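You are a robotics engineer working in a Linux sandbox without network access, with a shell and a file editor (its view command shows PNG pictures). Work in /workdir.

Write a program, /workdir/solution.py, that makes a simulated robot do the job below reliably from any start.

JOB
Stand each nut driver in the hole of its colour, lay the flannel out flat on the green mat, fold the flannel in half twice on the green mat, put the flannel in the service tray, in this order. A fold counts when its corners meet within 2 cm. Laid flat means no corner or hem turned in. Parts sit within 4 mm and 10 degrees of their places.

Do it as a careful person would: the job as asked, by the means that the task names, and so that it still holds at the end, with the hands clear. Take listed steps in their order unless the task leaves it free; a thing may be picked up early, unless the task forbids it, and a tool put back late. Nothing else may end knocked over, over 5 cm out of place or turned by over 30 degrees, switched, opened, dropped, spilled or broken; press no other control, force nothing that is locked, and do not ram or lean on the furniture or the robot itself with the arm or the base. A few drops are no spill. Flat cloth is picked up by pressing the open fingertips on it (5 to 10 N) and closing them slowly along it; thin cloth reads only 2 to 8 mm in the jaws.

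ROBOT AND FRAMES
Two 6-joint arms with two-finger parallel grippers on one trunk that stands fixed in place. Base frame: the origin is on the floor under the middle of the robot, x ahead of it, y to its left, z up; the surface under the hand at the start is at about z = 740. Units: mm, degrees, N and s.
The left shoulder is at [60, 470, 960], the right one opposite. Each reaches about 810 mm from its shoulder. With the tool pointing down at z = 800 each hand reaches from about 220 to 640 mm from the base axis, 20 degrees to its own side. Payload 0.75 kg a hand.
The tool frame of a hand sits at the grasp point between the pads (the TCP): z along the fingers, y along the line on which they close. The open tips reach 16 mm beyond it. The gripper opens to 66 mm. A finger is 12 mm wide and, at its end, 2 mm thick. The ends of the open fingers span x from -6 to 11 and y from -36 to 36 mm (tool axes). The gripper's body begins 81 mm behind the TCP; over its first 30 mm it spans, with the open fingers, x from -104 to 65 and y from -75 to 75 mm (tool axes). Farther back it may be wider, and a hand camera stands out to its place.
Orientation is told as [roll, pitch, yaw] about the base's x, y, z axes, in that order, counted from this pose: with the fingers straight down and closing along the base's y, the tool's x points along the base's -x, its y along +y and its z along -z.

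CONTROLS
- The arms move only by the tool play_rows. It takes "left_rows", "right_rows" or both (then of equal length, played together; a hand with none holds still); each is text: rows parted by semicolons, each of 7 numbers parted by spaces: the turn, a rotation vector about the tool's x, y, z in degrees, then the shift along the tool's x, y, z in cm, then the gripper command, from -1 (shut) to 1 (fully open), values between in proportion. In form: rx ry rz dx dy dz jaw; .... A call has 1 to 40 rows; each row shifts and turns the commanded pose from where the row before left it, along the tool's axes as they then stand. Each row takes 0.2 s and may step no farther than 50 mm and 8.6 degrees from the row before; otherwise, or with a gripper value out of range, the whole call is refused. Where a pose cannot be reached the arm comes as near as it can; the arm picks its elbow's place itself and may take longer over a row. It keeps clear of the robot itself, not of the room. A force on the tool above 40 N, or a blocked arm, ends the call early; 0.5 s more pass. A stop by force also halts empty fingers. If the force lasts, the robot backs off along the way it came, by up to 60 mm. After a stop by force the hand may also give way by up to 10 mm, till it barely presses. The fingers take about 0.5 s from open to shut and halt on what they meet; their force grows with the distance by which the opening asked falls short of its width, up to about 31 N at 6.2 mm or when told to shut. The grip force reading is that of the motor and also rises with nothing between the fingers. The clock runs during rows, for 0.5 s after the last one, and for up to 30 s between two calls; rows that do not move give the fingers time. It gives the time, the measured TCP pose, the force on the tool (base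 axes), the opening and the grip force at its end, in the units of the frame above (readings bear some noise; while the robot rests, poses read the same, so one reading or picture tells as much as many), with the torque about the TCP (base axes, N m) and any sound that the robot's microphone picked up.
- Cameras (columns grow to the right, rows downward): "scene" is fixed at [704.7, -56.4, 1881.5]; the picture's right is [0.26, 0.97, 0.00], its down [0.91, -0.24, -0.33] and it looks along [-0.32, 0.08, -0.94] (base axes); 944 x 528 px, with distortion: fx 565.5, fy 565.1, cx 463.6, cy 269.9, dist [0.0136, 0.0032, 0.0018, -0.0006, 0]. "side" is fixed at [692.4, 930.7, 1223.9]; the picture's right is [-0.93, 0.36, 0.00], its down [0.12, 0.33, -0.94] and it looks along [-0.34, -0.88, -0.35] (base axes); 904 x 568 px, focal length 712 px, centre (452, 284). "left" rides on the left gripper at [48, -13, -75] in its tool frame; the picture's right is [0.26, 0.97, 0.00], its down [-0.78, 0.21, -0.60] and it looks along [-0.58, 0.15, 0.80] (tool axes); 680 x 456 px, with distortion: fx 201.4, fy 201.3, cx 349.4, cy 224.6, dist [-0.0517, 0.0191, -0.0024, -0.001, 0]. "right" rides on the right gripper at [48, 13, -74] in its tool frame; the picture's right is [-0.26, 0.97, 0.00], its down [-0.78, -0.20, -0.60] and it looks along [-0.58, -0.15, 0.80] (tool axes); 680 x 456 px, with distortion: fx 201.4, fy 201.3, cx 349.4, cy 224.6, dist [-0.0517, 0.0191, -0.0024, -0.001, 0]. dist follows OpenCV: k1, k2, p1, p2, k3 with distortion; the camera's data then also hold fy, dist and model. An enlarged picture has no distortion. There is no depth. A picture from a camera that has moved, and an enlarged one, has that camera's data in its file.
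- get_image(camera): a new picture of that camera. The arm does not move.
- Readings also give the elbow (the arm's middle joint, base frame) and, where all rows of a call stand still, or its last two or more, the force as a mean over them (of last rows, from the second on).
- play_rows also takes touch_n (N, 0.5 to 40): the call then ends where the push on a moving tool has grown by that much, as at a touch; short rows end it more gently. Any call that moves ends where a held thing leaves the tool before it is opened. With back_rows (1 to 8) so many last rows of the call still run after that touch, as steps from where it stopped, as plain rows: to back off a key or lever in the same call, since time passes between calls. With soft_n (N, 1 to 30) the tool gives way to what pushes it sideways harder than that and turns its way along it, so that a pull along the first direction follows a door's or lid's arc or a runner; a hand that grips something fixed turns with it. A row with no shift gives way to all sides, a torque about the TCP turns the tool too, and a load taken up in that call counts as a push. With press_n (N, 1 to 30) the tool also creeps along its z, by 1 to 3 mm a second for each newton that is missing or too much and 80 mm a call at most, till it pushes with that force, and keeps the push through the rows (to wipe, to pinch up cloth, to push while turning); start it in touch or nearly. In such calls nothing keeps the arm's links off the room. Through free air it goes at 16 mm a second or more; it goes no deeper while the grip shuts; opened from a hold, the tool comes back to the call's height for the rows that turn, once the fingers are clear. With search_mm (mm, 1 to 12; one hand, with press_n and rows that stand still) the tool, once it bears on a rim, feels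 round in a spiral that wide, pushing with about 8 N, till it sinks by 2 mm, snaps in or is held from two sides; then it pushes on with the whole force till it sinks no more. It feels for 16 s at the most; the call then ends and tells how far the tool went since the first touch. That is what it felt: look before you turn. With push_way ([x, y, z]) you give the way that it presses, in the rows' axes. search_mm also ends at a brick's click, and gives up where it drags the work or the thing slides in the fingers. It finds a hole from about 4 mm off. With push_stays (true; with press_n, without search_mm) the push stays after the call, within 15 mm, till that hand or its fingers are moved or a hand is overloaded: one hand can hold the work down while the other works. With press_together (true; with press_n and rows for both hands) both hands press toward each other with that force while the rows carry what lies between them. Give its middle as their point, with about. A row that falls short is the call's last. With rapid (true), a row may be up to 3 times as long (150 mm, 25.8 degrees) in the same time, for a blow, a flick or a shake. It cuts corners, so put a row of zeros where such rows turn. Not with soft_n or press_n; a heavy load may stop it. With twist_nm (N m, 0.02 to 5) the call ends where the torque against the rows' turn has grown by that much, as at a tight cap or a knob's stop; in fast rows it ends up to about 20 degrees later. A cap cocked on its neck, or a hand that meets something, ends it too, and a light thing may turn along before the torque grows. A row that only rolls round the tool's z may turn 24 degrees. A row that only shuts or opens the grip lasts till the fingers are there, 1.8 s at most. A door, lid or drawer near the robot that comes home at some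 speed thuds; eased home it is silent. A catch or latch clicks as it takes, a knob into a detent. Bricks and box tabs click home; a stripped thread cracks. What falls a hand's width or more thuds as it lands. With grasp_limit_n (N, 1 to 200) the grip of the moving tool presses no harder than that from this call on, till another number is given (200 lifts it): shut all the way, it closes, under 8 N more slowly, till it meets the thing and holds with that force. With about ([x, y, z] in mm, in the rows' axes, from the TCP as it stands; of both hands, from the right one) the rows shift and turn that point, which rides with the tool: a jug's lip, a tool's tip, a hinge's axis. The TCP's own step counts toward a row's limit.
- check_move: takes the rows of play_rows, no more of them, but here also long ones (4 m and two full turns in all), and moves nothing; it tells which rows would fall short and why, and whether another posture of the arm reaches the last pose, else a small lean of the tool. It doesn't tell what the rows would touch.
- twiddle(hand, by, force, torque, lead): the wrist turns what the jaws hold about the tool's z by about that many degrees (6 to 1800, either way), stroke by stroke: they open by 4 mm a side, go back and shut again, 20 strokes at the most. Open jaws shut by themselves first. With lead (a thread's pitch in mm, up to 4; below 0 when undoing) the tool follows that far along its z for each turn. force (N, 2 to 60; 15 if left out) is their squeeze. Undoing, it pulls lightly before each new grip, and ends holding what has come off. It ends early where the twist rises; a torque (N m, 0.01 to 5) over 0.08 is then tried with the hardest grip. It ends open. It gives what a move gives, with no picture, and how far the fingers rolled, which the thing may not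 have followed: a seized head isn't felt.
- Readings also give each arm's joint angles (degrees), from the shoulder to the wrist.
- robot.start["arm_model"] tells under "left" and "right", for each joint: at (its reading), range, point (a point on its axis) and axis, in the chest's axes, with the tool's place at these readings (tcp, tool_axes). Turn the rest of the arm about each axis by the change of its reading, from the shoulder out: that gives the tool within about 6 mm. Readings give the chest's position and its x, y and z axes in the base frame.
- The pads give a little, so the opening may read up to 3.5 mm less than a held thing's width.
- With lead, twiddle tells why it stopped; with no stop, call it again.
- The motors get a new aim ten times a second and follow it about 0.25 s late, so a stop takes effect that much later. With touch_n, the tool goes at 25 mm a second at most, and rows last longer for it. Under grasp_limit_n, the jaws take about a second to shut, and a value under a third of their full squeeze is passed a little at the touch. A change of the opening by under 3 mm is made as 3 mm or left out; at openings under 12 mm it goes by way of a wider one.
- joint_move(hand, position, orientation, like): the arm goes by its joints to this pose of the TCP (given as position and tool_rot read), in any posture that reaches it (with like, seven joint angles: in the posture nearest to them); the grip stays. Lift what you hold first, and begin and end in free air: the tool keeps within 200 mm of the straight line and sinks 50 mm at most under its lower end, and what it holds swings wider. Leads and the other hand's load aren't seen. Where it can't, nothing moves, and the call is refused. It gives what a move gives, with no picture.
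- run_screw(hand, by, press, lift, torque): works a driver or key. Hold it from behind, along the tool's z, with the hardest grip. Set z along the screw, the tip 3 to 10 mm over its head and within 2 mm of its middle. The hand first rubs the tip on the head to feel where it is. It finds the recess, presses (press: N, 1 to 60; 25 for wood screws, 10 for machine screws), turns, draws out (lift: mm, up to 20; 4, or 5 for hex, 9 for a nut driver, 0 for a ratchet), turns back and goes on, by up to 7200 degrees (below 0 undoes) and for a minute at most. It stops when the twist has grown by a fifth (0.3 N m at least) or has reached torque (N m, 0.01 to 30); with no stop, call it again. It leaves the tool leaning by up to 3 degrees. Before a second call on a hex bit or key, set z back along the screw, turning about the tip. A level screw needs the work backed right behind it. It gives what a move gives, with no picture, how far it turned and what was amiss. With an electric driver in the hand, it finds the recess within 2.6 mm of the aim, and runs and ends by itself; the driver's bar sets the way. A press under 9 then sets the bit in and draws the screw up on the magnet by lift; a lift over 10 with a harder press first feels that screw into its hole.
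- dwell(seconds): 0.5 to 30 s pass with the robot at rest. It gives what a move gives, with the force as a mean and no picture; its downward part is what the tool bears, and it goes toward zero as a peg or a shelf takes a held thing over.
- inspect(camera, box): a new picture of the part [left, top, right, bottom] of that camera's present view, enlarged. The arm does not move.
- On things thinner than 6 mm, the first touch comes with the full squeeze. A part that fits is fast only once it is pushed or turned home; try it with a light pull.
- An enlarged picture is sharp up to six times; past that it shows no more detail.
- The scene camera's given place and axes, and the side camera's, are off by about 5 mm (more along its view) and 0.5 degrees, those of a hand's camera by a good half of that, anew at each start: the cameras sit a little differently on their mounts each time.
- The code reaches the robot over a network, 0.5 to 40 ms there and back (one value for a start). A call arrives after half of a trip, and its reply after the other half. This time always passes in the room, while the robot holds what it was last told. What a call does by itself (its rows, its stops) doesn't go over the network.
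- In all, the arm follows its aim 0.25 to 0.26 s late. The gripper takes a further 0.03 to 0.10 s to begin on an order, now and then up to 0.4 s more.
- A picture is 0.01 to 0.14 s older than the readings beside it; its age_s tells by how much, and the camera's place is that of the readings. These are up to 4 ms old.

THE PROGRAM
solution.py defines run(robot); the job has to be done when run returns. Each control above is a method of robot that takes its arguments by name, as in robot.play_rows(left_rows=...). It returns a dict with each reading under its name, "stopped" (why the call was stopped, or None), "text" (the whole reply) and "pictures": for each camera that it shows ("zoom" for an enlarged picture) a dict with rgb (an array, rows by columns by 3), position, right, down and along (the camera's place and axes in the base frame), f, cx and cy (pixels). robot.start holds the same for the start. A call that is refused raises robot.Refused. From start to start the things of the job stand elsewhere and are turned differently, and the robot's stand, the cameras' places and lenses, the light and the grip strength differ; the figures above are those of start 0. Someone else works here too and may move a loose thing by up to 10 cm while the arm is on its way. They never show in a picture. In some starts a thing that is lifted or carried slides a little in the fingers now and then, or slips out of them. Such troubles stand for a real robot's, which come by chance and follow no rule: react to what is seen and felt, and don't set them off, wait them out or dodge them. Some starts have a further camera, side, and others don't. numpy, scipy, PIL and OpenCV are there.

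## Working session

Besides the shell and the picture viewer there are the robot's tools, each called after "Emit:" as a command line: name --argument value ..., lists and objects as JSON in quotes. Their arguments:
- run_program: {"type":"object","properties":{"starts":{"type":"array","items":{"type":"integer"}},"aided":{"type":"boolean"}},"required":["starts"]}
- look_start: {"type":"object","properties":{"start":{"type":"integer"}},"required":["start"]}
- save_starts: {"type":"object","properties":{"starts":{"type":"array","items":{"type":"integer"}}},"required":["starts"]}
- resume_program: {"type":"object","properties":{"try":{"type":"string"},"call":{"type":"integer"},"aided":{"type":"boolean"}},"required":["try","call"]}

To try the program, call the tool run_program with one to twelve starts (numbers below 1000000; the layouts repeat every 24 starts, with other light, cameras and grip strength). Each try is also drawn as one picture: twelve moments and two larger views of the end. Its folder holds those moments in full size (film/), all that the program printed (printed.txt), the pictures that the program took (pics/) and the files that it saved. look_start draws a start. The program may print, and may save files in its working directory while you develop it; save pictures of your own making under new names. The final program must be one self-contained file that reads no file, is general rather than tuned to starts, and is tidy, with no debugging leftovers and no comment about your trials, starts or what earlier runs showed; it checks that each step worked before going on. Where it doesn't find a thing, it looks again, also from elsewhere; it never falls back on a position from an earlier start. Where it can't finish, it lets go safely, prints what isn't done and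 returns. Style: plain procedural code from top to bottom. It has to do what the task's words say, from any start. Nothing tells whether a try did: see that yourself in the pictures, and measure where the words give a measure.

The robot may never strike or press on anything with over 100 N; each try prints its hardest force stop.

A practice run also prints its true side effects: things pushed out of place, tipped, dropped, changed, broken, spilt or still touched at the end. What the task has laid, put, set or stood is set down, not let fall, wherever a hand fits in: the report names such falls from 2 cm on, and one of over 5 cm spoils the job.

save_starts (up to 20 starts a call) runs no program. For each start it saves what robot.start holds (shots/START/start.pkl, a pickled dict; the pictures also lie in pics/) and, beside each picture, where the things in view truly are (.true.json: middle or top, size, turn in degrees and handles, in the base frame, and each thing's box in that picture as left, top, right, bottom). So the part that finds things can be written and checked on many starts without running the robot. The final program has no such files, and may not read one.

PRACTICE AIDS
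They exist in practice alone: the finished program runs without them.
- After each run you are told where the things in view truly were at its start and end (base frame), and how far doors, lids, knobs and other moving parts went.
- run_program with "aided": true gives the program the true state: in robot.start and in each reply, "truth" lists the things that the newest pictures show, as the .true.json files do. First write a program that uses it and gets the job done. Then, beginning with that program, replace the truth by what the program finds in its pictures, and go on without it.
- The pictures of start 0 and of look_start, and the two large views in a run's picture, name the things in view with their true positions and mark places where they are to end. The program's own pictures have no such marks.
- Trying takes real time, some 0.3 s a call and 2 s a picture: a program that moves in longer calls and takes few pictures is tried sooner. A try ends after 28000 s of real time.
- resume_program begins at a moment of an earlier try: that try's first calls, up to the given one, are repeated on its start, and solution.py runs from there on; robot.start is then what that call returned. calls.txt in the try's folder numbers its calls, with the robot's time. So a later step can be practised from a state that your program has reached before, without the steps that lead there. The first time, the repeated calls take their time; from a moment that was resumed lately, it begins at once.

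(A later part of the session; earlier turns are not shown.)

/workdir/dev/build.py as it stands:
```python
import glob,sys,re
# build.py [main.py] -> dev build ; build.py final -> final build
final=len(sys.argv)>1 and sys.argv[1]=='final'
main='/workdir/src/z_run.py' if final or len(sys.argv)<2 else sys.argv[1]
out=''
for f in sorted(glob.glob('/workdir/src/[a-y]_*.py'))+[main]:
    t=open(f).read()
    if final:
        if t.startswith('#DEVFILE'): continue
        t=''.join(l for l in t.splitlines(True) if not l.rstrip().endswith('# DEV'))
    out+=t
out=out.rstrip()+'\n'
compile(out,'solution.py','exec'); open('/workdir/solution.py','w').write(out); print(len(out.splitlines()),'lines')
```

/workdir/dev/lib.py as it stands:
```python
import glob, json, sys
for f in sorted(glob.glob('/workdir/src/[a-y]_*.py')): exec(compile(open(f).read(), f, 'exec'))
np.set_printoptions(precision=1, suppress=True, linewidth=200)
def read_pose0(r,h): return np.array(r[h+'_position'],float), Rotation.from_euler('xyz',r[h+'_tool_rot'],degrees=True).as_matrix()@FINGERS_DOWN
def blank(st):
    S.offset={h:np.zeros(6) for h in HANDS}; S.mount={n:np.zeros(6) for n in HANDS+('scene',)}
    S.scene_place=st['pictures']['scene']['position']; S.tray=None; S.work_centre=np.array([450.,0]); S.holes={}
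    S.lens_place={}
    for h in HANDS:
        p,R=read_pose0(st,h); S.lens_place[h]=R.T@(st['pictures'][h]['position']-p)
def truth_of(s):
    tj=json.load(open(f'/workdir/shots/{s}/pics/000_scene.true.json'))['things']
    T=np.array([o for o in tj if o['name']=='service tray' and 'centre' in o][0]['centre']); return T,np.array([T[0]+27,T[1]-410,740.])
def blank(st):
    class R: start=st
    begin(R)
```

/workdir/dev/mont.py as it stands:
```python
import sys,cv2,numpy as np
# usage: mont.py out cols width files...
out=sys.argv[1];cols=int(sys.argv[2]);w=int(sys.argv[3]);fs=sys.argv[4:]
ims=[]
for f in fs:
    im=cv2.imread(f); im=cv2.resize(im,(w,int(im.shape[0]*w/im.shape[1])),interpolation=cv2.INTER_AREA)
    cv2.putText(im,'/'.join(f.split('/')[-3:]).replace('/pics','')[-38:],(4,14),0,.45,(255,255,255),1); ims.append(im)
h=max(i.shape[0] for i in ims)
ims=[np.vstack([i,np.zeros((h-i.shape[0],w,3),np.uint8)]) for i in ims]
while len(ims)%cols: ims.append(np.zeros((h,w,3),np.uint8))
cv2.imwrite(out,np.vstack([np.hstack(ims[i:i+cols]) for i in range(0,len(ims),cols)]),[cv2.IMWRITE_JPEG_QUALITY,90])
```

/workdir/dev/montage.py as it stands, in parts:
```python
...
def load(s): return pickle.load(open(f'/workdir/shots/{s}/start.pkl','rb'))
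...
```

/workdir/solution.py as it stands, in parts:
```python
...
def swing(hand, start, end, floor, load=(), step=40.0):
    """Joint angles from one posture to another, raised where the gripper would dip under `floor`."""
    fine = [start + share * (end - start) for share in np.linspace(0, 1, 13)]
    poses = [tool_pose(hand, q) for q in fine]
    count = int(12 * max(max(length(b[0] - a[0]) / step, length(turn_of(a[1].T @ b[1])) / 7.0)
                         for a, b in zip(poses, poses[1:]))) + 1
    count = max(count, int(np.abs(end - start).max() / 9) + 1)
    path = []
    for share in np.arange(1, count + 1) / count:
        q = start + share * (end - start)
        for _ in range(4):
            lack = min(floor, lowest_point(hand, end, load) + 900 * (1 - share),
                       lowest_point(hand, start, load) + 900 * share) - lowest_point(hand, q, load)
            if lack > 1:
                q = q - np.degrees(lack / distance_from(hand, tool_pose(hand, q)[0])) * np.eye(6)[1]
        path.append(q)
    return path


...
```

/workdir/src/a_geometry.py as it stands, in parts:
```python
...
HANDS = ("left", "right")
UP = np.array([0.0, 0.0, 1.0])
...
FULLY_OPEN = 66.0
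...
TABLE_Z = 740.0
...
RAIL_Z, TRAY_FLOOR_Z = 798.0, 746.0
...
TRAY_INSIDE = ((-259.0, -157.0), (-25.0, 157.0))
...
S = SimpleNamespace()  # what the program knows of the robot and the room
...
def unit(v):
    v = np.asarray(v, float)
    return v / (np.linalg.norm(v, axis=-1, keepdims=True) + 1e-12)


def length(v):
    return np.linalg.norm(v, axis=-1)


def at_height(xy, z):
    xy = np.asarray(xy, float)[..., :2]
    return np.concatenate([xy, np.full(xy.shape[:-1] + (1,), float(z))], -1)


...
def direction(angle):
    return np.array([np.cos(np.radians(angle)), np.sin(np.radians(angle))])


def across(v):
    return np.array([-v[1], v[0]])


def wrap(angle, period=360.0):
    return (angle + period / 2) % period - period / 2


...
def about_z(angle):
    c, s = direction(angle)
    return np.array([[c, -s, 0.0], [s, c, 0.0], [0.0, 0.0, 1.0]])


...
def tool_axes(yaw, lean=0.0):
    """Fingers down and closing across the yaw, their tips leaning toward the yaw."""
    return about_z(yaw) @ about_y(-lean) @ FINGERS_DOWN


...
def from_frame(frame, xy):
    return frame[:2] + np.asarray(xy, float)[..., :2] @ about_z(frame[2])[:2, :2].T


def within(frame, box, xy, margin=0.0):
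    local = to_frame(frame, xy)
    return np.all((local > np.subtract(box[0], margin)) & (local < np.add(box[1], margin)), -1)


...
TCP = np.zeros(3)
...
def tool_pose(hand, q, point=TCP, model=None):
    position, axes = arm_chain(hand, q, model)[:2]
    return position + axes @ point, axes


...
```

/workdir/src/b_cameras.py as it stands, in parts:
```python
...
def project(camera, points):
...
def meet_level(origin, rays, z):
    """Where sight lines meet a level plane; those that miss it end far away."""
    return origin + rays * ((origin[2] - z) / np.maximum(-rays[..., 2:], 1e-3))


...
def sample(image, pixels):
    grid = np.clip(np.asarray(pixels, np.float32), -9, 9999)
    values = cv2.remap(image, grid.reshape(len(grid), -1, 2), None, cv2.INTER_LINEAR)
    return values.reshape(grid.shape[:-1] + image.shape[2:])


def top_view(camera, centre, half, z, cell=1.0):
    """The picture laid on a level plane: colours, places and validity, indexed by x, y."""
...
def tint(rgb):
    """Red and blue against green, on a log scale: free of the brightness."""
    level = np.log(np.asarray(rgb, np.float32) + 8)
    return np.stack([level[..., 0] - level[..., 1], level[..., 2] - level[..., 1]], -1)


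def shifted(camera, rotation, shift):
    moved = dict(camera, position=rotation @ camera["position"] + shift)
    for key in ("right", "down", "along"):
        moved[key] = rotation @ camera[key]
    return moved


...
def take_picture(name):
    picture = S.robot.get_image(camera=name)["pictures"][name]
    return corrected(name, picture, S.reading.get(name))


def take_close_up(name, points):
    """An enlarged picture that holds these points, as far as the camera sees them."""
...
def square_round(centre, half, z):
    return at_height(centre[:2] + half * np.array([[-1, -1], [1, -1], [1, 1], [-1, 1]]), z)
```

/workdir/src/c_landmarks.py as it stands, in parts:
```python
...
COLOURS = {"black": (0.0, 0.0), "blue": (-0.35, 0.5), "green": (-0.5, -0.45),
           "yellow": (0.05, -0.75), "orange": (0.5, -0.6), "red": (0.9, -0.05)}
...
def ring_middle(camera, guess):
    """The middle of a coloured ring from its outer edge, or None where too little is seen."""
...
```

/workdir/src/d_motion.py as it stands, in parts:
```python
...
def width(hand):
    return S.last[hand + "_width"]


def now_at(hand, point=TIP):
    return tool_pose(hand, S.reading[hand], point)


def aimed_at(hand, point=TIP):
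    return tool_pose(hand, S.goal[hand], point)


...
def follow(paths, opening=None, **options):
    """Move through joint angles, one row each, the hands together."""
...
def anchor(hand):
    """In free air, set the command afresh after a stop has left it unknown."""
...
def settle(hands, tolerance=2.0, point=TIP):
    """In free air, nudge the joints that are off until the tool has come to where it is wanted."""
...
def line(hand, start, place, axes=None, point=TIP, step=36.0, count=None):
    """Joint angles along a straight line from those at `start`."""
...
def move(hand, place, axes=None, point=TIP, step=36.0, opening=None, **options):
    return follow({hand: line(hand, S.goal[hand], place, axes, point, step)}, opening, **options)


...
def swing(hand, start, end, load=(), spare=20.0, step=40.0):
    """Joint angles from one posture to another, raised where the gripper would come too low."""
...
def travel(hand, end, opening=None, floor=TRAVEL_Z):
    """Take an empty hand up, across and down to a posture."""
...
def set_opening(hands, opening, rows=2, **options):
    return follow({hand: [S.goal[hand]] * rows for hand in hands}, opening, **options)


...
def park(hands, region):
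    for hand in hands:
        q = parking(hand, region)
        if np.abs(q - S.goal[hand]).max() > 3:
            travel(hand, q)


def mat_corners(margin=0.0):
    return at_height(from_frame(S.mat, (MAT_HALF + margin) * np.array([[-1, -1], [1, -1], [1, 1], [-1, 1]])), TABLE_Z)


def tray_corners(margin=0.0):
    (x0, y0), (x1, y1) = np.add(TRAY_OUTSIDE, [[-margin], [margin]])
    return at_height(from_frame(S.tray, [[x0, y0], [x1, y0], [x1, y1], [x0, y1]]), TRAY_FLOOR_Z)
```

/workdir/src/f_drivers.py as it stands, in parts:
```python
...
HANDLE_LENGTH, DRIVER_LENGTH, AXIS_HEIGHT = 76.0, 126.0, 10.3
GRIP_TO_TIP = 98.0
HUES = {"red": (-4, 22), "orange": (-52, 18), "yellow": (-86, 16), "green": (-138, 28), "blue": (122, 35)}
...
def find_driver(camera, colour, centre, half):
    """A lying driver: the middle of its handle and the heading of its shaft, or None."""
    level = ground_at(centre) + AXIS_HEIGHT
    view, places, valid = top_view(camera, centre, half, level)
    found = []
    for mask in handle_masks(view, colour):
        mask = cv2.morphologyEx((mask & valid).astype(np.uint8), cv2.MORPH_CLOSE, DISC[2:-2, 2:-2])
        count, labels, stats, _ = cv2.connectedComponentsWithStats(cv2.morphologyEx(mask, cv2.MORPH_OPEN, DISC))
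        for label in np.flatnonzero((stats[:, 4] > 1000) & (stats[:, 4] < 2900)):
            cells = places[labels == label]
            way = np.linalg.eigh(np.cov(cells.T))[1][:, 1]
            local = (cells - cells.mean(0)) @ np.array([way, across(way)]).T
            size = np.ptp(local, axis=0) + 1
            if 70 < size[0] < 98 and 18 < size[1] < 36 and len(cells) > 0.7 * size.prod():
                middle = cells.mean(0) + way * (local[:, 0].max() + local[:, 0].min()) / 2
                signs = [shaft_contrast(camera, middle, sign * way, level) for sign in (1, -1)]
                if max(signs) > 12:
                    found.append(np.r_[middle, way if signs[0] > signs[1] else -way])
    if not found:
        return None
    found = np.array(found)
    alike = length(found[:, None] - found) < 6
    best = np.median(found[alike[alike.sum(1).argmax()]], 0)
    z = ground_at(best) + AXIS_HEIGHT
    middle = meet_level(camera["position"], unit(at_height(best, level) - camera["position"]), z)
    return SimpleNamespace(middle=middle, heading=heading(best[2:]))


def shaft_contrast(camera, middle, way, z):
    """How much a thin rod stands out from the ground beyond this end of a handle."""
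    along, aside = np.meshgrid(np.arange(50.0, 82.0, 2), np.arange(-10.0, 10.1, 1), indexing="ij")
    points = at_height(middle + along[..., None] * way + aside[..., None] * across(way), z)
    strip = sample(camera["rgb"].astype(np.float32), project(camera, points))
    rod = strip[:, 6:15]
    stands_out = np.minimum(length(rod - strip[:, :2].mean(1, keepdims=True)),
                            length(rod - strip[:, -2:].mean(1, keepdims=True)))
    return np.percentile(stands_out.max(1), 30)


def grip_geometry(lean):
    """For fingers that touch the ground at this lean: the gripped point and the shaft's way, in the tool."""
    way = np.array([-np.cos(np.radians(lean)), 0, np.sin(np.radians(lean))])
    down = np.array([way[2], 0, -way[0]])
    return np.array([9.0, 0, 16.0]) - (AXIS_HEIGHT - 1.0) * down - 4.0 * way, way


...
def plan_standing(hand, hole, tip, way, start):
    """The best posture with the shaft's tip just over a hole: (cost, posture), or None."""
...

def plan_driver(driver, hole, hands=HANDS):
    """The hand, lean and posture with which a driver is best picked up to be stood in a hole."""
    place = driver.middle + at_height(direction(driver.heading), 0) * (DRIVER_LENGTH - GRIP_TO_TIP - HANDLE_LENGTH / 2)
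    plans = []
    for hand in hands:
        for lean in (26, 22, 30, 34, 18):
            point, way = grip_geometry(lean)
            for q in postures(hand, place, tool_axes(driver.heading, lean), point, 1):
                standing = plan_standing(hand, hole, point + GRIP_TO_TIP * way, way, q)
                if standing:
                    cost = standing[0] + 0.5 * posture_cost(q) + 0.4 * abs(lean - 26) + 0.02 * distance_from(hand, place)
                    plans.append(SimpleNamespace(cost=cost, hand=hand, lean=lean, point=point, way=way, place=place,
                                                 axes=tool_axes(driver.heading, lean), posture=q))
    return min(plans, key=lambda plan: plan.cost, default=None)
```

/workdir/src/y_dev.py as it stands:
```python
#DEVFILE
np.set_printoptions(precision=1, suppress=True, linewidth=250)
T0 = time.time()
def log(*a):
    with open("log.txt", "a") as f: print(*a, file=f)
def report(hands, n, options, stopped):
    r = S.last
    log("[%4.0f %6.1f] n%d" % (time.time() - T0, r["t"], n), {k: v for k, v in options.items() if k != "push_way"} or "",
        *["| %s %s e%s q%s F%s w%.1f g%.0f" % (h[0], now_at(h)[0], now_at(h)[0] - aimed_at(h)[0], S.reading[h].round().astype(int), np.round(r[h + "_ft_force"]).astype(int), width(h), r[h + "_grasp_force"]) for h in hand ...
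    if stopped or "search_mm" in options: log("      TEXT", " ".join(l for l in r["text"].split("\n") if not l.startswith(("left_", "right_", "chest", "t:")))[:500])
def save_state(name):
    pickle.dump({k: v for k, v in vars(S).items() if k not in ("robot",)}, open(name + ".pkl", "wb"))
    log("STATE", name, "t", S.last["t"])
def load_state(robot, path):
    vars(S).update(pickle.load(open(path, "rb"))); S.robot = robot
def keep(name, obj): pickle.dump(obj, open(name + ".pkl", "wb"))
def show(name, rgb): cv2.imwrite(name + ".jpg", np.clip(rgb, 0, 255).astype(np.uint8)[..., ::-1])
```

View /workdir/dev/v.jpg

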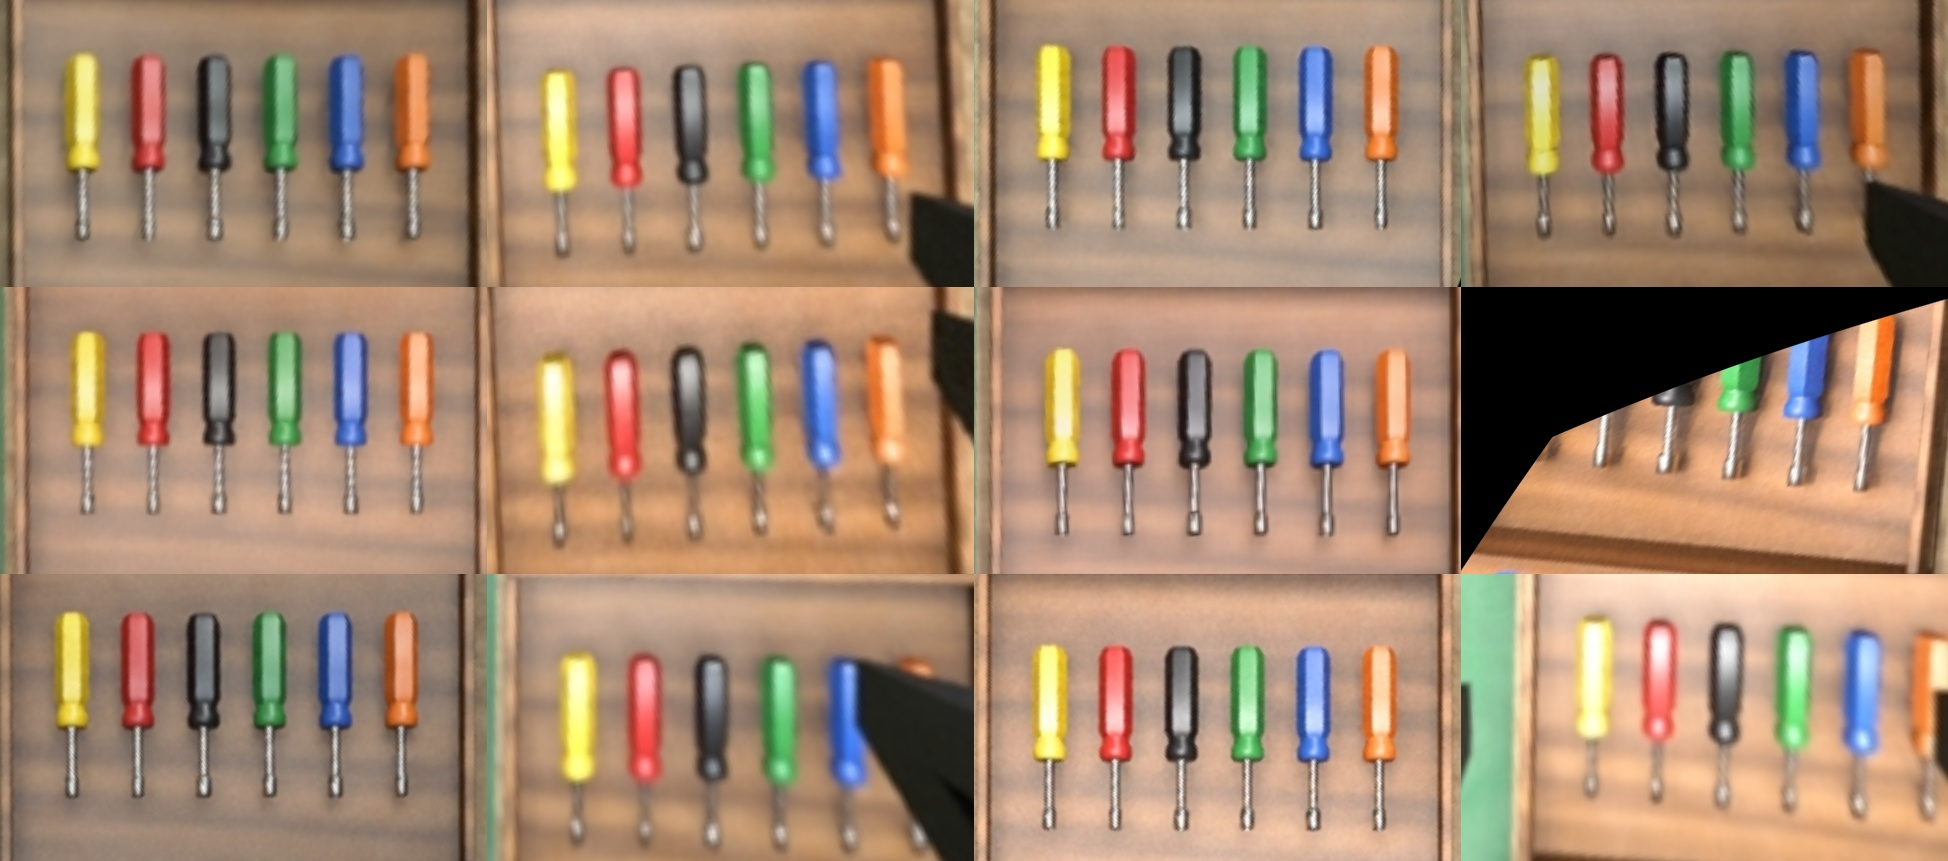

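```bash
cd /workdir && python3 - <<'E'
s=open('src/f_drivers.py').read()
a=s.index('HUES = '); b=s.index('def shaft_contrast')
s=s[:a]+'''HUES = {"red": (-4, 24), "orange": (-50, 20), "yellow": (-86, 17), "green": (-138, 30), "blue": (122, 35)}


def appearance(rgb):
    """Tint with a little of the brightness, so that shadows count less than colours."""
    return np.concatenate([tint(rgb), 0.4 * np.log(rgb.mean(-1, keepdims=True) + 8)], -1)


def looks_like(look, ground, colour):
    strength = length(look[..., :2])
    if colour == "black":
        return (strength < 0.27) & (look[..., 2] < ground[..., 2] - 0.08)
    hue, tolerance = HUES[colour]
    return ((np.abs(wrap(np.degrees(np.arctan2(look[..., 1], look[..., 0])) - hue)) < tolerance)
            & (strength > 0.25) & ((look - ground)[..., :2] @ direction(hue) > 0.1))


def ground_at(xy):
    return TRAY_FLOOR_Z if within(S.tray, TRAY_INSIDE, xy) else TABLE_Z


def handle_guesses(camera, colour, centre, half, z):
    """Places and headings at which a bar of a handle's size and colour stands out, the best first."""
    view, places, _ = top_view(camera, centre, half + 50, z, 2.0)
    look, size, guesses = appearance(view), view.shape[:2], []
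    for angle in np.arange(0.0, 180.0, 10.0):
        turn = cv2.getRotationMatrix2D(((size[0] - 1) / 2,) * 2, -angle, 1.0)
        level = cv2.warpAffine(look, turn, size, borderMode=cv2.BORDER_REPLICATE)
        strip, patch = cv2.blur(level, (1, 27)), cv2.blur(level, (9, 3))
        facets = [np.roll(strip, 4 * side, 1) for side in (1, -1)]
        flanks = [np.roll(strip, 9 * side, 1) for side in (1, -1)]
        contrasts = [length(facet - flank) for facet, flank in zip(facets, flanks)]
        contrasts += [1.5 * length(np.roll(patch, 16 * end, 0) - np.roll(patch, 23 * end, 0)) for end in (1, -1)]
        score = (np.min(contrasts, 0) + 0.2 * np.mean(contrasts, 0)) * looks_like(sum(facets) / 2, sum(flanks) / 2, colour)
        for _ in range(2):
            i, j = np.unravel_index(score.argmax(), size)
            offset = about_z(angle)[:2, :2] @ (2.0 * np.array([i, j]) - size[0] + 1)
            guesses.append((score[i, j], centre[:2] + offset, angle))
            score[max(i - 20, 0):i + 21, max(j - 8, 0):j + 9] = 0
    return [guess[1:] for guess in sorted(guesses, key=lambda guess: -guess[0])[:10] if guess[0] > 0.12]


def handle_edge(camera, starts, way, steps, z):
    """How far from these points a handle ends, coming from outside along the steps."""
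    points = at_height(starts[:, None] + steps[:, None] * way, z)
    profile = appearance(sample(camera["rgb"].astype(np.float32), project(camera, points)).mean(0))
    change = length(profile - profile[:5].mean(0))
    k = max(1, np.argmax(change > 0.5 * change.max()))
    return np.interp(0.5 * change.max(), change[k - 1:k + 1], steps[k - 1:k + 1])


def find_driver(camera, colour, centre, half):
    """A lying driver: the middle of its handle and the heading of its shaft, or None."""
    z = ground_at(centre) + AXIS_HEIGHT
    for middle, angle in handle_guesses(camera, colour, np.asarray(centre, float), half, z):
        for _ in range(3):
            way = direction(angle)
            sides = np.array([[handle_edge(camera, middle + (end * np.arange(6.0, 24, 2))[:, None] * way,
                                           side * across(way), np.arange(22, 3, -0.5), z) for side in (1, -1)]
                              for end in (1, -1)])
            ends = [handle_edge(camera, middle + np.array([[-8], [-7], [7], [8]]) * across(way), end * way,
                                np.arange(53, 24, -0.5), z) for end in (1, -1)]
            aside = (sides[:, 0] - sides[:, 1]) / 2
            middle = middle + aside.mean() * across(way) + (ends[0] - ends[1]) / 2 * way
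            angle += np.degrees((aside[0] - aside[1]) / 28)
        shafts = [shaft_contrast(camera, middle, end * direction(angle), z) for end in (1, -1)]
        if (19 < sides.sum(1).min() and sides.sum(1).max() < 35 and np.ptp(sides.sum(1)) < 5 and 67 < sum(ends) < 94
                and np.abs(aside).max() < 1.5 and max(shafts) > 0.09):
            level = ground_at(middle) + AXIS_HEIGHT
            middle = meet_level(camera["position"], unit(at_height(middle, z) - camera["position"]), level)
            return SimpleNamespace(middle=middle, heading=wrap(angle if shafts[0] > shafts[1] else angle + 180))
    return None


'''+s[b:]
a=s.index('    strip = sample(camera["rgb"].astype(np.float32), project(camera, points))\n    rod'); b=s.index('def grip_geometry')
s=s[:a]+'''    strip = appearance(sample(camera["rgb"].astype(np.float32), project(camera, points)))
    rod = strip[:, 6:15]
    stands_out = np.minimum(length(rod - strip[:, :2].mean(1, keepdims=True)),
                            length(rod - strip[:, -2:].mean(1, keepdims=True)))
    return np.percentile((stands_out * (length(rod[..., :2]) < 0.45)).max(1), 30)


'''+s[b:]
open('src/f_drivers.py','w').write(s)
E
cat > dev/t5.py <<'E'
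exec(open('/workdir/dev/lib.py').read())
lying='yellow red black green blue orange'.split()
for s in range(24):
    st=pickle.load(open(f'shots/{s}/start.pkl','rb')); blank(st); T,M=truth_of(s)
    S.tray=np.array([T[0]+121,T[1],0.]); t=time.time(); print(s,end=' ')
    for cam,half in(('scene',320),('left',140)):
        c=st['pictures'][cam]; o=[]
        for i,n in enumerate(lying):
            d=find_driver(c,n,T[:2]-[20,0],half); o.append(None if d is None else np.r_[d.middle[:2]-[T[0]-45,T[1]-115+46*i],d.heading])
        ok=np.array([x for x in o if x is not None]+[[0,0,0]]*all(x is None for x in o)); m=np.median(ok,0)
        print(cam,' '.join(n[:3] for n,x in zip(lying,o) if x is None),np.abs(ok-m).max(0),end=' | ')
    print('%.1fs'%(time.time()-t))
E
python3 dev/t5.py
```

```text
0 scene  [217.8 392.   89.5] | left  [4.9 0.5 0.3] | 2.6s
1 scene  [1.1 1.9 0.5] | left  [2.2 1.3 0.8] | 2.6s
2 scene bla [0.5 1.  0.3] | left  [5.3 2.4 0.6] | 2.5s
3 scene  [244.7 291.6 169.8] | left  [197.5  60.9 174.3] | 2.6s
4 scene  [179.7 289.2  48.4] | left  [10.2  0.8  0.9] | 2.6s
5 scene  [1.4 1.6 0.1] | left  [213.3 281.9 175.6] | 2.7s
6 scene  [0.3 0.4 0.2] | left  [193.4  63.8  88.8] | 2.7s
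7 scene  [0.3 0.4 0.1] | left ora [5.7 1.3 0.7] | 2.8s
8 scene  [129.7 241.5 160.9] | left  [ 49.8 160.3 169.9] | 2.9s
9 scene bla [0.3 1.  1.2] | left  [217.1 272.5 177.7] | 2.6s
10 scene  [0.3 0.4 0.4] | left yel red bla ora [0.6 4.1 0.4] | 2.7s
11 scene  [0.3 1.2 0.2] | left yel red bla gre blu ora [0. 0. 0.] | 2.5s
12 scene  [ 48.1 341.2 145. ] | left  [194.6 314.7 170.2] | 2.2s
13 scene  [0.4 1.4 0.5] | left  [2.3 1.6 0.8] | 2.3s
14 scene  [ 51.7 343.  147. ] | left ora [3.7 1.4 0.6] | 2.3s
15 scene  [0.7 0.9 0.3] | left ora [ 52.4 158.3 167.7] | 2.5s
16 scene  [0.5 0.4 0.1] | left ora [3.  3.2 4. ] | 2.7s
17 scene ora [1.2 1.3 0.4] | left  [8.4 2.3 0.6] | 2.3s
18 scene  [0.3 0.6 0.4] | left  [194.9 281.1 176.3] | 2.4s
19 scene bla [1.4 0.9 0.4] | left ora [3.3 2.8 0.6] | 2.8s
20 scene bla [0.6 1.4 0.4] | left ora [1.5 1.3 0.7] | 2.7s
21 scene  [2.1 1.5 0.3] | left  [1.6 0.9 0.5] | 2.5s
22 scene bla [0.8 0.8 0.5] | left  [10.8  2.4  0.9] | 2.8s
23 scene  [0.5 1.6 0.6] | left ora [3.3 0.3 0.9] | 2.7s
```

```bash
cd /workdir && python3 - <<'E'
s=open('src/f_drivers.py').read()
s=s.replace("        if (19 < sides.sum(1).min()","        if S.debug: S.debug(colour, middle, angle, sides.sum(1), sum(ends), aside, shafts)  # DEV\n        if (19 < sides.sum(1).min()")
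open('src/f_drivers.py','w').write(s)
s=open('src/y_dev.py').read()
s=s.replace("T0 = time.time()","T0 = time.time(); S.debug = None")
open('src/y_dev.py','w').write(s)
E
cat > dev/t6.py <<'E'
exec(open('/workdir/dev/lib.py').read())
lying='yellow red black green blue orange'.split(); np.set_printoptions(precision=2)
for s,cam in ((0,'scene'),(2,'scene'),(3,'scene'),(8,'scene'),(12,'scene'),(19,'scene'),(17,'scene'),(5,'left'),(6,'left'),(8,'left')):
    st=pickle.load(open(f'shots/{s}/start.pkl','rb')); blank(st); T,M=truth_of(s)
    S.tray=np.array([T[0]+121,T[1],0.]); c=st['pictures'][cam]
    for i,n in enumerate(lying):
        L=[]; tr=np.array([T[0]-45,T[1]-115+46*i])
        S.debug=lambda col,m,a,*k: L.append((m-tr,round(a))+tuple(np.array(x) for x in k))
        d=find_driver(c,n,T[:2]-[20,0],320 if cam=='scene' else 140)
        if d is None or length(d.middle[:2]-tr)>30: print(s,cam,n,d is not None,len(L),*(L[-1] if d is not None else min(L,key=lambda l:length(l[0]),default=())))
S.debug=None
st=pickle.load(open(f'shots/13/start.pkl','rb')); blank(st); T,M=truth_of(13); S.tray=np.array([T[0]+121,T[1],0.])
for a in (35,-120):
    R=about_z(a); p=np.array([T[0]-45,T[1]-69,0]); print(find_driver(shifted(st['pictures']['scene'],R,p-R@p),'red',p[:2]+[30,50],150),p)
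E
python3 dev/t6.py
```

```text
0 scene black True 2 [-210.42 -388.5 ] 90 [30.89 30.9 ] 90.56225748935418 [-0.01  0.05] [0.25 0.03]
2 scene black False 10 [ 4.92 73.82] -1 [29.25 29.4 ] 73.62021404804102 [-0.21 -0.21] [0.03 0.01]
3 scene black True 1 [-232.06  284.18] 170 [26.08 21.92] 91.94810732142744 [0.14 0.23] [0.09 0.03]
8 scene black True 9 [-122.36  240.13] 161 [22.69 22.15] 67.8513335736718 [-0.04 -0.02] [0.11 0.09]
12 scene black True 1 [ 47.82 328.52] 145 [30.24 27.24] 80.72661565975136 [0.07 0.21] [0.09 0.02]
19 scene black False 10 [-2.22 74.05] 0 [31.12 31.  ] 73.25297160895151 [-0.02 -0.09] [0.03 0.01]
17 scene orange False 10 [ 11.78 -10.51] 44 [12.9  26.53] 85.04161978408334 [-0.74  0.69] [0.02 0.02]
5 left orange True 2 [ 214.64 -273.24] 2 [24.58 25.26] 86.12016488552773 [ 0.39 -0.01] [0.01 0.4 ]
6 left orange True 8 [191.9  60.9] 90 [30.71 29.64] 71.42698243081522 [-1.4  -0.65] [0.11 0.  ]
8 left black True 1 [  69.26 -150.91] -9 [29.65 27.92] 79.57149801861385 [-1.06  0.17] [0.16 0.28]
namespace(middle=array([362.28, 223.22, 756.3 ]), heading=np.float64(35.26076257392015)) [368. 213.   0.]
namespace(middle=array([377.5 , 206.16, 756.3 ]), heading=np.float64(-119.74244603577438)) [368. 213.   0.]
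```

```bash
cd /workdir && python3 - <<'E'
s=open('src/f_drivers.py').read()
a=s.index('def looks_like'); b=s.index('def ground_at')
s=s[:a]+'''def looks_like(look, ground, colour):
    strength = length(look[..., :2])
    if colour == "black":
        return ((strength < np.maximum(0.2, 0.6 * length(ground[..., :2])))
                & (look[..., 2] < ground[..., 2] - 0.03) & (ground[..., 2] > 1.72))
    hue, tolerance = HUES[colour]
    return ((np.abs(wrap(np.degrees(np.arctan2(look[..., 1], look[..., 0])) - hue)) < tolerance)
            & (strength > 0.25) & ((look - ground)[..., :2] @ direction(hue) > 0.08) & (look[..., 2] > 1.6))


'''+s[b:]
s=s.replace('''    return [guess[1:] for guess in sorted(guesses, key=lambda guess: -guess[0])[:10] if guess[0] > 0.12]
''','''    kept = []
    for guess in sorted(guesses, key=lambda guess: -guess[0]):
        if guess[0] > 0.1 and all(length(guess[1] - other[1]) > 25 for other in kept):
            kept.append(guess)
    return kept
''')
s=s.replace("for _ in range(2):\n            i, j = np.unravel","for _ in range(4):\n            i, j = np.unravel")
s=s.replace('"""Places and headings at which a bar of a handle\'s size and colour stands out, the best first."""','"""Where a bar of a handle\'s size and colour stands out: a list of (score, place, heading)."""')
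a=s.index('    for middle, angle in handle_guesses'); b=s.index('        for _ in range(3):\n            way = direction(angle)')
s=s[:a]+'''    found = []
    for score, middle, angle in handle_guesses(camera, colour, np.asarray(centre, float), half, z):
'''+s[b:]
a=s.index('        if (19 < sides.sum(1).min()'); b=s.index('def shaft_contrast')
s=s[:a]+'''        if (19 < sides.sum(1).min() and sides.sum(1).max() < 33 and np.ptp(sides.sum(1)) < 4 and 69 < sum(ends) < 90
                and np.abs(aside).max() < 1.0 and max(shafts) > 0.1):
            level = ground_at(middle) + AXIS_HEIGHT
            middle = meet_level(camera["position"], unit(at_height(middle, z) - camera["position"]), level)
            score *= min(max(shafts) - min(shafts), 0.2) * (3 if level > TRAY_FLOOR_Z + AXIS_HEIGHT - 1 else 1)
            found.append(SimpleNamespace(score=score, middle=middle,
                                         heading=wrap(angle if shafts[0] > shafts[1] else angle + 180)))
    return max(found, key=lambda driver: driver.score, default=None)


'''+s[b:]
open('src/f_drivers.py','w').write(s)
E
python3 dev/t5.py | awk '{print}' | sed 's/  */ /g'
```

```text
0 scene [0.3 0.9 0.4] | left [4.9 0.5 0.3] | 3.5s
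1 scene [1.1 1.9 0.5] | left [2.2 1.3 0.8] | 3.4s
2 scene [0.6 1.1 0.3] | left [5.3 2.4 0.6] | 3.5s
3 scene [0.8 1. 0.2] | left [160.8 247.6 45.2] | 3.5s
4 scene [0.2 1.4 1.1] | left [10.2 0.8 0.9] | 3.6s
5 scene [1.4 1.6 0.1] | left blu [214.5 282. 175.7] | 3.5s
6 scene [0.3 0.4 0.2] | left [2.2 0.7 1.1] | 3.5s
7 scene [0.3 0.4 0.1] | left blu ora [4. 1.1 0.8] | 3.5s
8 scene [0.7 1.6 0.6] | left ora [2.5 1.5 0.5] | 3.6s
9 scene [0.3 1.3 1. ] | left ora [3.1 1.6 0.5] | 3.6s
10 scene [0.3 0.4 0.4] | left yel red bla ora [ 5.8 14.8 59.8] | 3.0s
11 scene [0.3 1.2 0.2] | left yel red bla gre blu ora [0. 0. 0.] | 3.3s
12 scene [314.3 31.1 175.7] | left [210.1 278.1 174.2] | 3.7s
13 scene [0.4 1.4 0.5] | left [2.3 1.6 0.8] | 3.7s
14 scene [1.1 0.8 0.4] | left [4.3 1.5 0.5] | 3.7s
15 scene [0.7 0.9 0.3] | left bla blu [1.9 3.8 0.6] | 3.5s
16 scene [0.5 0.4 0.1] | left blu ora [ 5.3 23.2 115.1] | 3.4s
17 scene ora [1.2 1.3 0.4] | left blu [9.6 2.6 0.7] | 3.5s
18 scene [0.3 0.6 0.4] | left ora [6.7 3.4 1.4] | 3.4s
19 scene [1.3 1.1 0.4] | left [ 37.4 8.1 133.5] | 3.4s
20 scene [0.5 1.5 0.5] | left [ 37.3 10.4 136.2] | 3.0s
21 scene [2.1 1.5 0.3] | left [1.6 0.9 0.5] | 3.2s
22 scene bla [0.8 0.8 0.5] | left bla [ 45.3 4.4 133.4] | 3.2s
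23 scene [0.5 1.6 0.6] | left ora [3.3 0.3 0.9] | 3.4s
```

```bash
cd /workdir && cat > src/g_standing.py <<'E'
def search_driver(colour):
    """Look for a lying driver from above, then with the hands."""
    middle = from_frame(S.tray, [-130, 0])
    park(HANDS, tray_corners(60))
    driver = find_driver(take_close_up("scene", tray_corners(30)), colour, middle, 190)
    return driver


def pick_up_driver(colour):
    """Grip a driver by its handle and lift it; returns the plan of the grip, or None."""
    driver = S.lying.get(colour)
    for _ in range(4):
        driver = driver or search_driver(colour)
        plan = driver and plan_driver(driver, S.holes[colour])
        if not plan:
            return None
        hand = plan.hand
        park([other for other in HANDS if other != hand], mat_corners())
        above = line(hand, plan.posture, plan.place + 65 * UP, point=plan.point)[-1]
        travel(hand, above, FULLY_OPEN, 835)
        camera = take_picture(hand)
        expected, driver = driver, find_driver(camera, colour, driver.middle, 50)
        log("look", colour, expected, driver)  # DEV
        if driver and length(driver.middle - expected.middle) < 12 and abs(wrap(driver.heading - expected.heading)) < 10:
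            break
        driver = driver or find_driver(camera, colour, expected.middle, 170)
    else:
        return None
    S.lying.pop(colour, None)
    place, axes = grip_place(driver), tool_axes(driver.heading, plan.lean)
    move(hand, place + 28 * UP, axes, plan.point, 12, 38.0)
    settle([hand], 2.0, plan.point)
    if move(hand, place, axes, plan.point, 5, touch_n=14):
        log("touched", now_at(hand, plan.point)[0] - place)  # DEV
    set_opening([hand], 0.0, 1)
    set_opening([hand], 0.0, 2)
    place, axes = now_at(hand, TCP)
    plan.way = axes.T @ at_height(direction(driver.heading), 0)
    plan.tip = axes.T @ (driver.middle + (DRIVER_LENGTH - HANDLE_LENGTH / 2) * (axes @ plan.way) - place)
    plan.way[1] = plan.tip[1] = 0.0
    log("gripped", plan.way * 100, plan.tip)  # DEV
    move(hand, aimed_at(hand)[0] + 50 * UP, step=15)
    return plan if holds_driver(hand) else None


def holds_driver(hand):
    return 15 < width(hand) < 27


def stand_driver(colour, plan):
    hand, hole, tip = plan.hand, S.holes[colour], plan.tip
    anchor(hand)
    over = plan_standing(hand, hole, tip, plan.way, S.goal[hand])[1]
    axes = tool_pose(hand, over)[1]
    back = -direction(S.tray[2])
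    ready = line(hand, over, at_height(hole + 50 * back, RAIL_Z + 35), axes, tip)[-1]
    follow({hand: swing(hand, S.goal[hand], ready, [tip, tip - DRIVER_LENGTH * plan.way], 12, 30)})
    move(hand, at_height(hole + 26 * back, RAIL_Z + 14), axes, tip, 10)
    camera = take_picture(hand)
    zoom = take_close_up(hand, square_round(hole + 13 * back, 45, RAIL_Z))
    keep("see_" + colour, dict(camera=camera, zoom=zoom, tool=now_at(hand, TCP), plan=vars(plan), hole=hole, truth=S.truth))  # DEV
    seen = ring_middle(zoom, hole)
    log("ring", colour, hole, seen, ring_middle(camera, hole))  # DEV
    hole = hole if seen is None else seen
    move(hand, at_height(hole, RAIL_Z + 8), axes, tip, 5)
    settle([hand], 1.2, tip)
    take_close_up(hand, square_round(hole, 35, RAIL_Z))  # DEV
    log("tip", now_at(hand, tip)[0] - at_height(hole, RAIL_Z))  # DEV
    stopped = move(hand, at_height(hole, RAIL_Z - 52), axes, tip, 4, touch_n=8)
    log("tip", now_at(hand, tip)[0] - at_height(hole, RAIL_Z))  # DEV
    if now_at(hand, tip)[0][2] > RAIL_Z - 10:
        set_opening([hand], 0.0, 3, press_n=8, search_mm=6, push_way=list(plan.way))
        log("tip", now_at(hand, tip)[0] - at_height(hole, RAIL_Z))  # DEV
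    set_opening([hand], 40.0, 2)
    place, axes = aimed_at(hand)
    move(hand, place - 55 * axes[:, 2], step=15)
    S.standing.add(colour)


E
python3 - <<'E'
s=open('/workdir/src/f_drivers.py').read()
s=s.replace('''def plan_driver(driver, hole, hands=HANDS):''','''def grip_place(driver):
    return driver.middle + at_height(direction(driver.heading), 0) * (DRIVER_LENGTH - GRIP_TO_TIP - HANDLE_LENGTH / 2)


def plan_driver(driver, hole, hands=HANDS):''')
s=s.replace('''    place = driver.middle + at_height(direction(driver.heading), 0) * (DRIVER_LENGTH - GRIP_TO_TIP - HANDLE_LENGTH / 2)
    plans = []
    for hand''','''    place, plans = grip_place(driver), []
    for hand''')
open('/workdir/src/f_drivers.py','w').write(s)
E
cat > dev/m2.py <<'E'
def run(robot):
    load_state(robot, "/workdir/runs/008_start0/surveyed.pkl"); S.standing=set(); S.lying={}; S.debug=None
    park(HANDS, tray_corners(60))
    camera = take_close_up("scene", tray_corners(30))
    S.lying = {c: find_driver(camera, c, from_frame(S.tray, [-130, 0]), 190) for c in COLOURS}
    for colour in ("red", "black", "green"):
        plan = pick_up_driver(colour)
        if plan: stand_driver(colour, plan)
        else: log("FAILED", colour); set_opening(["left"],40.)
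    take_close_up("scene", tray_corners(30))
    log([o for o in S.truth if 'driver' in o['name']])
E
python3 dev/build.py dev/m2.py
```

```text
1109 lines
```

Emit:
resume_program --try "runs/008_start0" --call 40 --aided true

```text
start 0: the program ran to its end; ended at 142 s after 56 calls; force stops 0; side effects: none; picture: runs/009_start0/film.png
truly, at the start (base frame, mm): service tray middle [413.0, 282.0, 769.0], turned -90.0 degrees; red nut driver middle [393.0, 213.0, 756.0], turned -90.0 degrees; orange nut driver middle [393.0, 397.0, 756.0], turned -90.0 degrees; yellow nut driver middle [393.0, 167.0, 756.0], turned -90.0 degrees; green nut driver middle [393.0, 305.0, 756.0], turned -90.0 degrees; blue nut driver middle [394.0, 351.0, 756.0], turned -90.0 degrees; black nut driver middle [393.0, 259.0, 756.0], turned -90.0 degrees; flannel middle [411.0, -124.0, 763.0], its own corners [[483.0, -144.0, 743.0], [396.0, -236.0, 744.0], [305.0, -163.0, 741.0], [476.0, -35.0, 741.0]], 19% lying open; green mat top [440.0, -128.0, 740.0], turned -90.0 degrees; service tray top [392.0, 282.0, 746.0], turned -90.0 degrees
truly, at the end (base frame, mm): service tray middle [413.0, 282.0, 769.0], turned -90.0 degrees; red nut driver middle [536.0, 414.0, 813.0], turned 94.0 degrees; orange nut driver middle [393.0, 397.0, 756.0], turned -90.0 degrees; yellow nut driver middle [393.0, 167.0, 756.0], turned -90.0 degrees; green nut driver middle [535.0, 258.0, 813.0], turned 90.0 degrees; blue nut driver middle [394.0, 351.0, 756.0], turned -90.0 degrees; black nut driver middle [393.0, 259.0, 756.0], turned -90.0 degrees; flannel middle [411.0, -124.0, 763.0], its own corners [[483.0, -144.0, 743.0], [396.0, -236.0, 744.0], [305.0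, -163.0, 741.0], [476.0, -35.0, 741.0]], 19% lying open; green mat top [440.0, -128.0, 740.0], turned -90.0 degrees; service tray top [392.0, 282.0, 746.0], turned -90.0 degrees; folded blue work t-shirt middle [463.0, 621.0, 769.0], turned -89.0 degrees; folded blue work t-shirt middle [480.0, 626.0, 749.0], turned -91.0 degrees
```

```bash
cd /workdir; grep -v "^\[.* | r" runs/009_start0/log.txt | cut -c1-330 | head -70; ls runs/009_start0/pics/*.png | xargs -n1 basename | tr '\n' ' '; python3 dev/mont.py dev/v.jpg 4 480 $(ls runs/009_start0/pics/*.png | tail -n 12)
```

```text
[  66   68.4] n14  | l [367.8 212.  815.9] e[ 1.9 -0.4  2. ] q[-51  15 123  44  30 -89] F[ 1 -3  4] w66.0 g0 
look red namespace(score=np.float32(0.569028), middle=array([368.2, 212.4, 756.3]), heading=np.float64(0.388366701371325)) namespace(score=np.float32(0.5073114), middle=array([369.5, 212.4, 756.3]), heading=np.float64(-0.2411997717463521))
[  68   69.8] n4  | l [367.7 211.1 778.5] e[ 0.6 -1.3  1.7] q[-51  21 124  51  25 -96] F[ 0 -1  2] w38.0 g0 
[  69   70.5] n1  | l [368.3 211.2 777.3] e[ 1.2 -1.3  0.5] q[-51  21 124  51  25 -96] F[ 1 -2  3] w38.0 g0 
[  70   72.2] n6 {'touch_n': 14} | l [367.3 213.  749.5] e[0.2 0.6 0.8] q[ -50   26  124   58   22 -103] F[-2  2  4] w38.0 g0 
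[  71   73.1] n1  | l [367.9 213.  749.3] e[0.8 0.6 0.6] q[ -50   26  124   59   22 -104] F[-2  4  4] w22.1 g31 
[  73   74.0] n2  | l [368.  212.9 749.3] e[0.9 0.5 0.6] q[ -50   26  124   59   22 -104] F[-2  3  4] w22.1 g31 
gripped [-90.    0.   43.5] [-78.6   0.   48.7]
[  75   75.3] n4  | l [366.6 211.4 798.3] e[-0.5 -1.  -0.5] q[-51  18 123  45  27 -89] F[-1  1 -5] w22.1 g31 
[  83   81.0] n26  | l [487.9 415.5 923.8] e[0.3 2.3 1.3] q[-18   2 143 142  32  21] F[ 5 -3 -4] w22.1 g31 
[  85   82.3] n4  | l [511.3 415.3 902. ] e[-0.5  2.1  0.5] q[-17   9 139 146  34  18] F[-6  0  3] w22.1 g32 
ring red [530.7 412.7] None None
[  88   84.1] n6  | l [536.4 415.1 894.9] e[-1.3  1.8 -0.6] q[-15  13 134 148  34  18] F[-7  1  2] w22.1 g31 
[  89   84.8] n1  | l [536.9 414.  894.6] e[-0.8  0.7 -0.9] q[-15  14 134 148  33  17] F[-5  0  1] w22.1 g31 
[  90   85.5] n1  | l [538.9 413.5 896.5] e[1.2 0.2 1. ] q[-15  14 133 148  33  17] F[-4  2  3] w22.1 g31 
[  91   86.2] n1  | l [538.5 412.6 896.3] e[ 0.8 -0.8  0.8] q[-16  14 133 148  33  18] F[2 1 1] w22.1 g31 
tip [ 0.8 -0.3  8.8]
[  97   90.5] n16 {'touch_n': 8} | l [538.7 414.  836.1] e[0. 0. 0.] q[-16  26 133 154  44   9] F[-2  1  0] w22.1 g31 stopped in row 16 (left hand): the force on the tool changed by as much as was asked; the commanded pose now lies on the row's line, as far along as the tool got
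      TEXT left joints allow a turn about the tool's z of: [160.0, -180.0] stopped in row 16 (left hand): the force on the tool changed by as much as was asked; the commanded pose now lies on the row's line, as far along as the tool got
tip [  1.    1.1 -51.5]
[  98   91.4] n2  | l [538.7 416.3 836.7] e[-0.   2.3  0.6] q[-16  26 133 153  44   9] F[-1  2  1] w40.3 g0 
[  99   92.7] n4  | l [487.7 410.3 861.5] e[-1.7  1.4  1.5] q[-20  16 143 148  45  11] F[ 5  0 -5] w40.3 g0 
[ 100   93.5] n1  | l [487.3 410.6 861.5] e[-2.1  1.7  1.6] q[-20  16 143 148  45  11] F[ 6 -1 -5] w40.3 g0 
[ 100   94.2] n0 {'anchor': 1} | l [487.1 411.  862.3] e[-0.2  0.4  0.7] q[-20  16 143 147  45  12] F[ 3  0 -6] w40.3 g0 
[ 105  101.5] n28  | l [366.6 257.2 814.9] e[ 0.4 -1.   1. ] q[-46  10 131  49  25 -89] F[0 0 2] w66.0 g0 
look black namespace(score=np.float32(0.19408728), middle=array([368.5, 258.2, 756.3]), heading=np.float64(0.19627602246055176)) namespace(score=np.float32(0.38452598), middle=array([370.9, 352.2, 756.3]), heading=np.float64(0.44550604553552375))
[ 110  106.6] n22  | l [371.1 350.9 816.9] e[ 2.  -1.3  2.6] q[ -30    2  145 -108  -16   81] F[ 1 -1  3] w66.0 g0 
look black namespace(score=np.float32(0.38452598), middle=array([370.9, 352.2, 756.3]), heading=np.float64(0.44550604553552375)) namespace(score=np.float32(0.09668643), middle=array([388.4, 351.2, 756.3]), heading=np.float64(1.8435271259534431))
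[ 113  107.9] n3  | l [383.2 353.1 813.3] e[-3.2  2.  -0.9] q[ -29    5  142 -115  -17   88] F[-4  1  2] w66.0 g0 
look black namespace(score=np.float32(0.09668643), middle=array([388.4, 351.2, 756.3]), heading=np.float64(1.8435271259534431)) None
[ 118  112.0] n17  | l [363.7 486.3 811. ] e[2.8 0.8 3.2] q[  2  -1 150  13   3 -11] F[ 1 -2  2] w66.0 g0 
look black namespace(score=np.float32(0.071191646), middle=array([363.3, 485. , 750.3]), heading=np.float64(-1.2979389785564308)) None
FAILED black
[ 120  113.4] n2  | l [363.5 486.5 810.1] e[2.5 1.  2.3] q[  2  -1 150  13   3 -11] F[ 2 -1  4] w39.9 g0 
[ 124  116.2] n11  | l [365.9 302.6 816.2] e[ 0.8 -1.8  2.1] q[-39   6 138  55  20 -90] F[ 1 -1  3] w66.0 g0 
look green namespace(score=np.float32(0.5518256), middle=array([367.2, 304.4, 756.3]), heading=np.float64(0.44854378420953367)) namespace(score=np.float32(0.6530329), middle=array([368.9, 304.4, 756.3]), heading=np.float64(-0.7505420599259764))
[ 127  117.7] n4  | l [369.3 302.5 778.6] e[ 2.8 -1.9  1.9] q[-38  14 137  66  15 -99] F[-4  2  4] w38.0 g0 
[ 127  118.4] n1  | l [369.5 301.2 778.4] e[ 3.  -3.2  1.7] q[ -38   14  137   66   15 -100] F[1 0 1] w38.0 g0 
[ 128  119.1] n1  | l [367.2 304.1 777. ] e[ 0.7 -0.4  0.3] q[ -38   14  138   67   15 -100] F[ 3 -1  2] w38.0 g0 
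[ 130  121.0] n6 {'touch_n': 14} | l [368.3 301.8 750.1] e[ 1.9 -2.6  1.5] q[ -38   20  137   84   14 -119] F[-3  3  3] w38.0 g0 
[ 131  122.1] n1  | l [367.  300.9 748.8] e[ 0.6 -3.5  0.1] q[ -38   20  137   83   13 -118] F[-4  4  2] w22.1 g31 
[ 132  123.0] n2  | l [367.2 300.7 748.8] e[ 0.8 -3.7  0.1] q[ -38   20  137   83   13 -117] F[-4  4  2] w22.1 g32 
gripped [-90.5   0.   42.5] [-79.3   0.   47.3]
[ 134  124.3] n4  | l [367.1 303.9 799.6] e[ 0.6 -0.6  0.9] q[-38   9 138  56  18 -89] F[ 0  2 -5] w22.1 g31 
[ 141  130.2] n27  | l [488.4 256.5 921.2] e[-0.8  0.2 -1.5] q[-44  12 128 112  40  39] F[-4  4  2] w22.1 g31 
[ 143  131.5] n4  | l [512.3 256.4 899.8] e[-1.1  0.1 -1.8] q[-41  18 124 117  39  35] F[-6  3  3] w22.1 g31 
ring green [531.8 256.5] None None
[ 146  133.2] n6  | l [538.3 255.9 893.5] e[-1.  -0.6 -2.1] q[-38  22 120 119  37  36] F[-6  4  1] w22.1 g30 
[ 147  133.9] n1  | l [539.2 256.9 893.8] e[-0.1  0.4 -1.9] q[-38  22 120 119  38  36] F[-5  4  3] w22.1 g31 
[ 148  134.7] n1  | l [539.4 256.6 894.1] e[ 0.1  0.1 -1.6] q[-38  22 120 119  38  35] F[-1  0 -4] w22.1 g31 
[ 149  135.3] n1  | l [539.5 257.  894.3] e[ 0.2  0.5 -1.4] q[-38  22 120 119  38  35] F[ 2 -2 -5] w22.1 g31 
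[ 150  136.1] n1  | l [539.9 256.5 896.4] e[ 0.6 -0.   0.8] q[-38  21 120 119  38  35] F[ 6 -6 -4] w22.1 g32 
tip [ 0.8 -0.2  8.8]
[ 154  139.7] n16 {'touch_n': 8} | l [539.6 258.2 848.5] e[0. 0. 0.] q[-38  29 120 125  41  27] F[ 2 -2 -4] w22.1 g31 stopped in row 13 (left hand): the force on the tool changed by as much as was asked; the commanded pose now lies on the row's line, as far along as the tool got
      TEXT left joints allow a turn about the tool's z of: [140.0, -200.0] stopped in row 13 (left hand): the force on the tool changed by as much as was asked; the commanded pose now lies on the row's line, as far along as the tool got
tip [ -0.6   1.8 -39.1]
[ 156  140.6] n2  | l [537.6 260.6 844.4] e[-1.9  2.4 -4.1] q[-38  29 120 124  41  28] F[ 0  0 -6] w40.3 g0 
[ 156  142.0] n4  | l [486.4 255.6 876.9] e[-3.6 -1.9  4.6] q[-44  20 128 117  43  31] F[ 5 -4 -4] w40.3 g0 
[{'name': 'red nut driver', 'centre': [536.0, 414.0, 813.0], 'size': [24.0, 20.0, 126.0], 'yaw': 94.0, 'tilt': 0, 'foot_top_z': [750.0, 876.0]}, {'name': 'orange nut driver', 'centre': [393.0, 397.0, 756.0], 'size': [24.0, 20.0, 126.0], 'yaw': -90.0, 'tilt': 90, 'foot_top_z': [746.0, 766.0]}, {'name': 'yellow nut driver', 'centr
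053_zoom.png 055_left.png 067_left.png 068_zoom.png 074_zoom.png 083_left.png 085_left.png 088_left.png 090_left.png 094_left.png 106_left.png 107_zoom.png 113_zoom.png 118_zoom.png 
```

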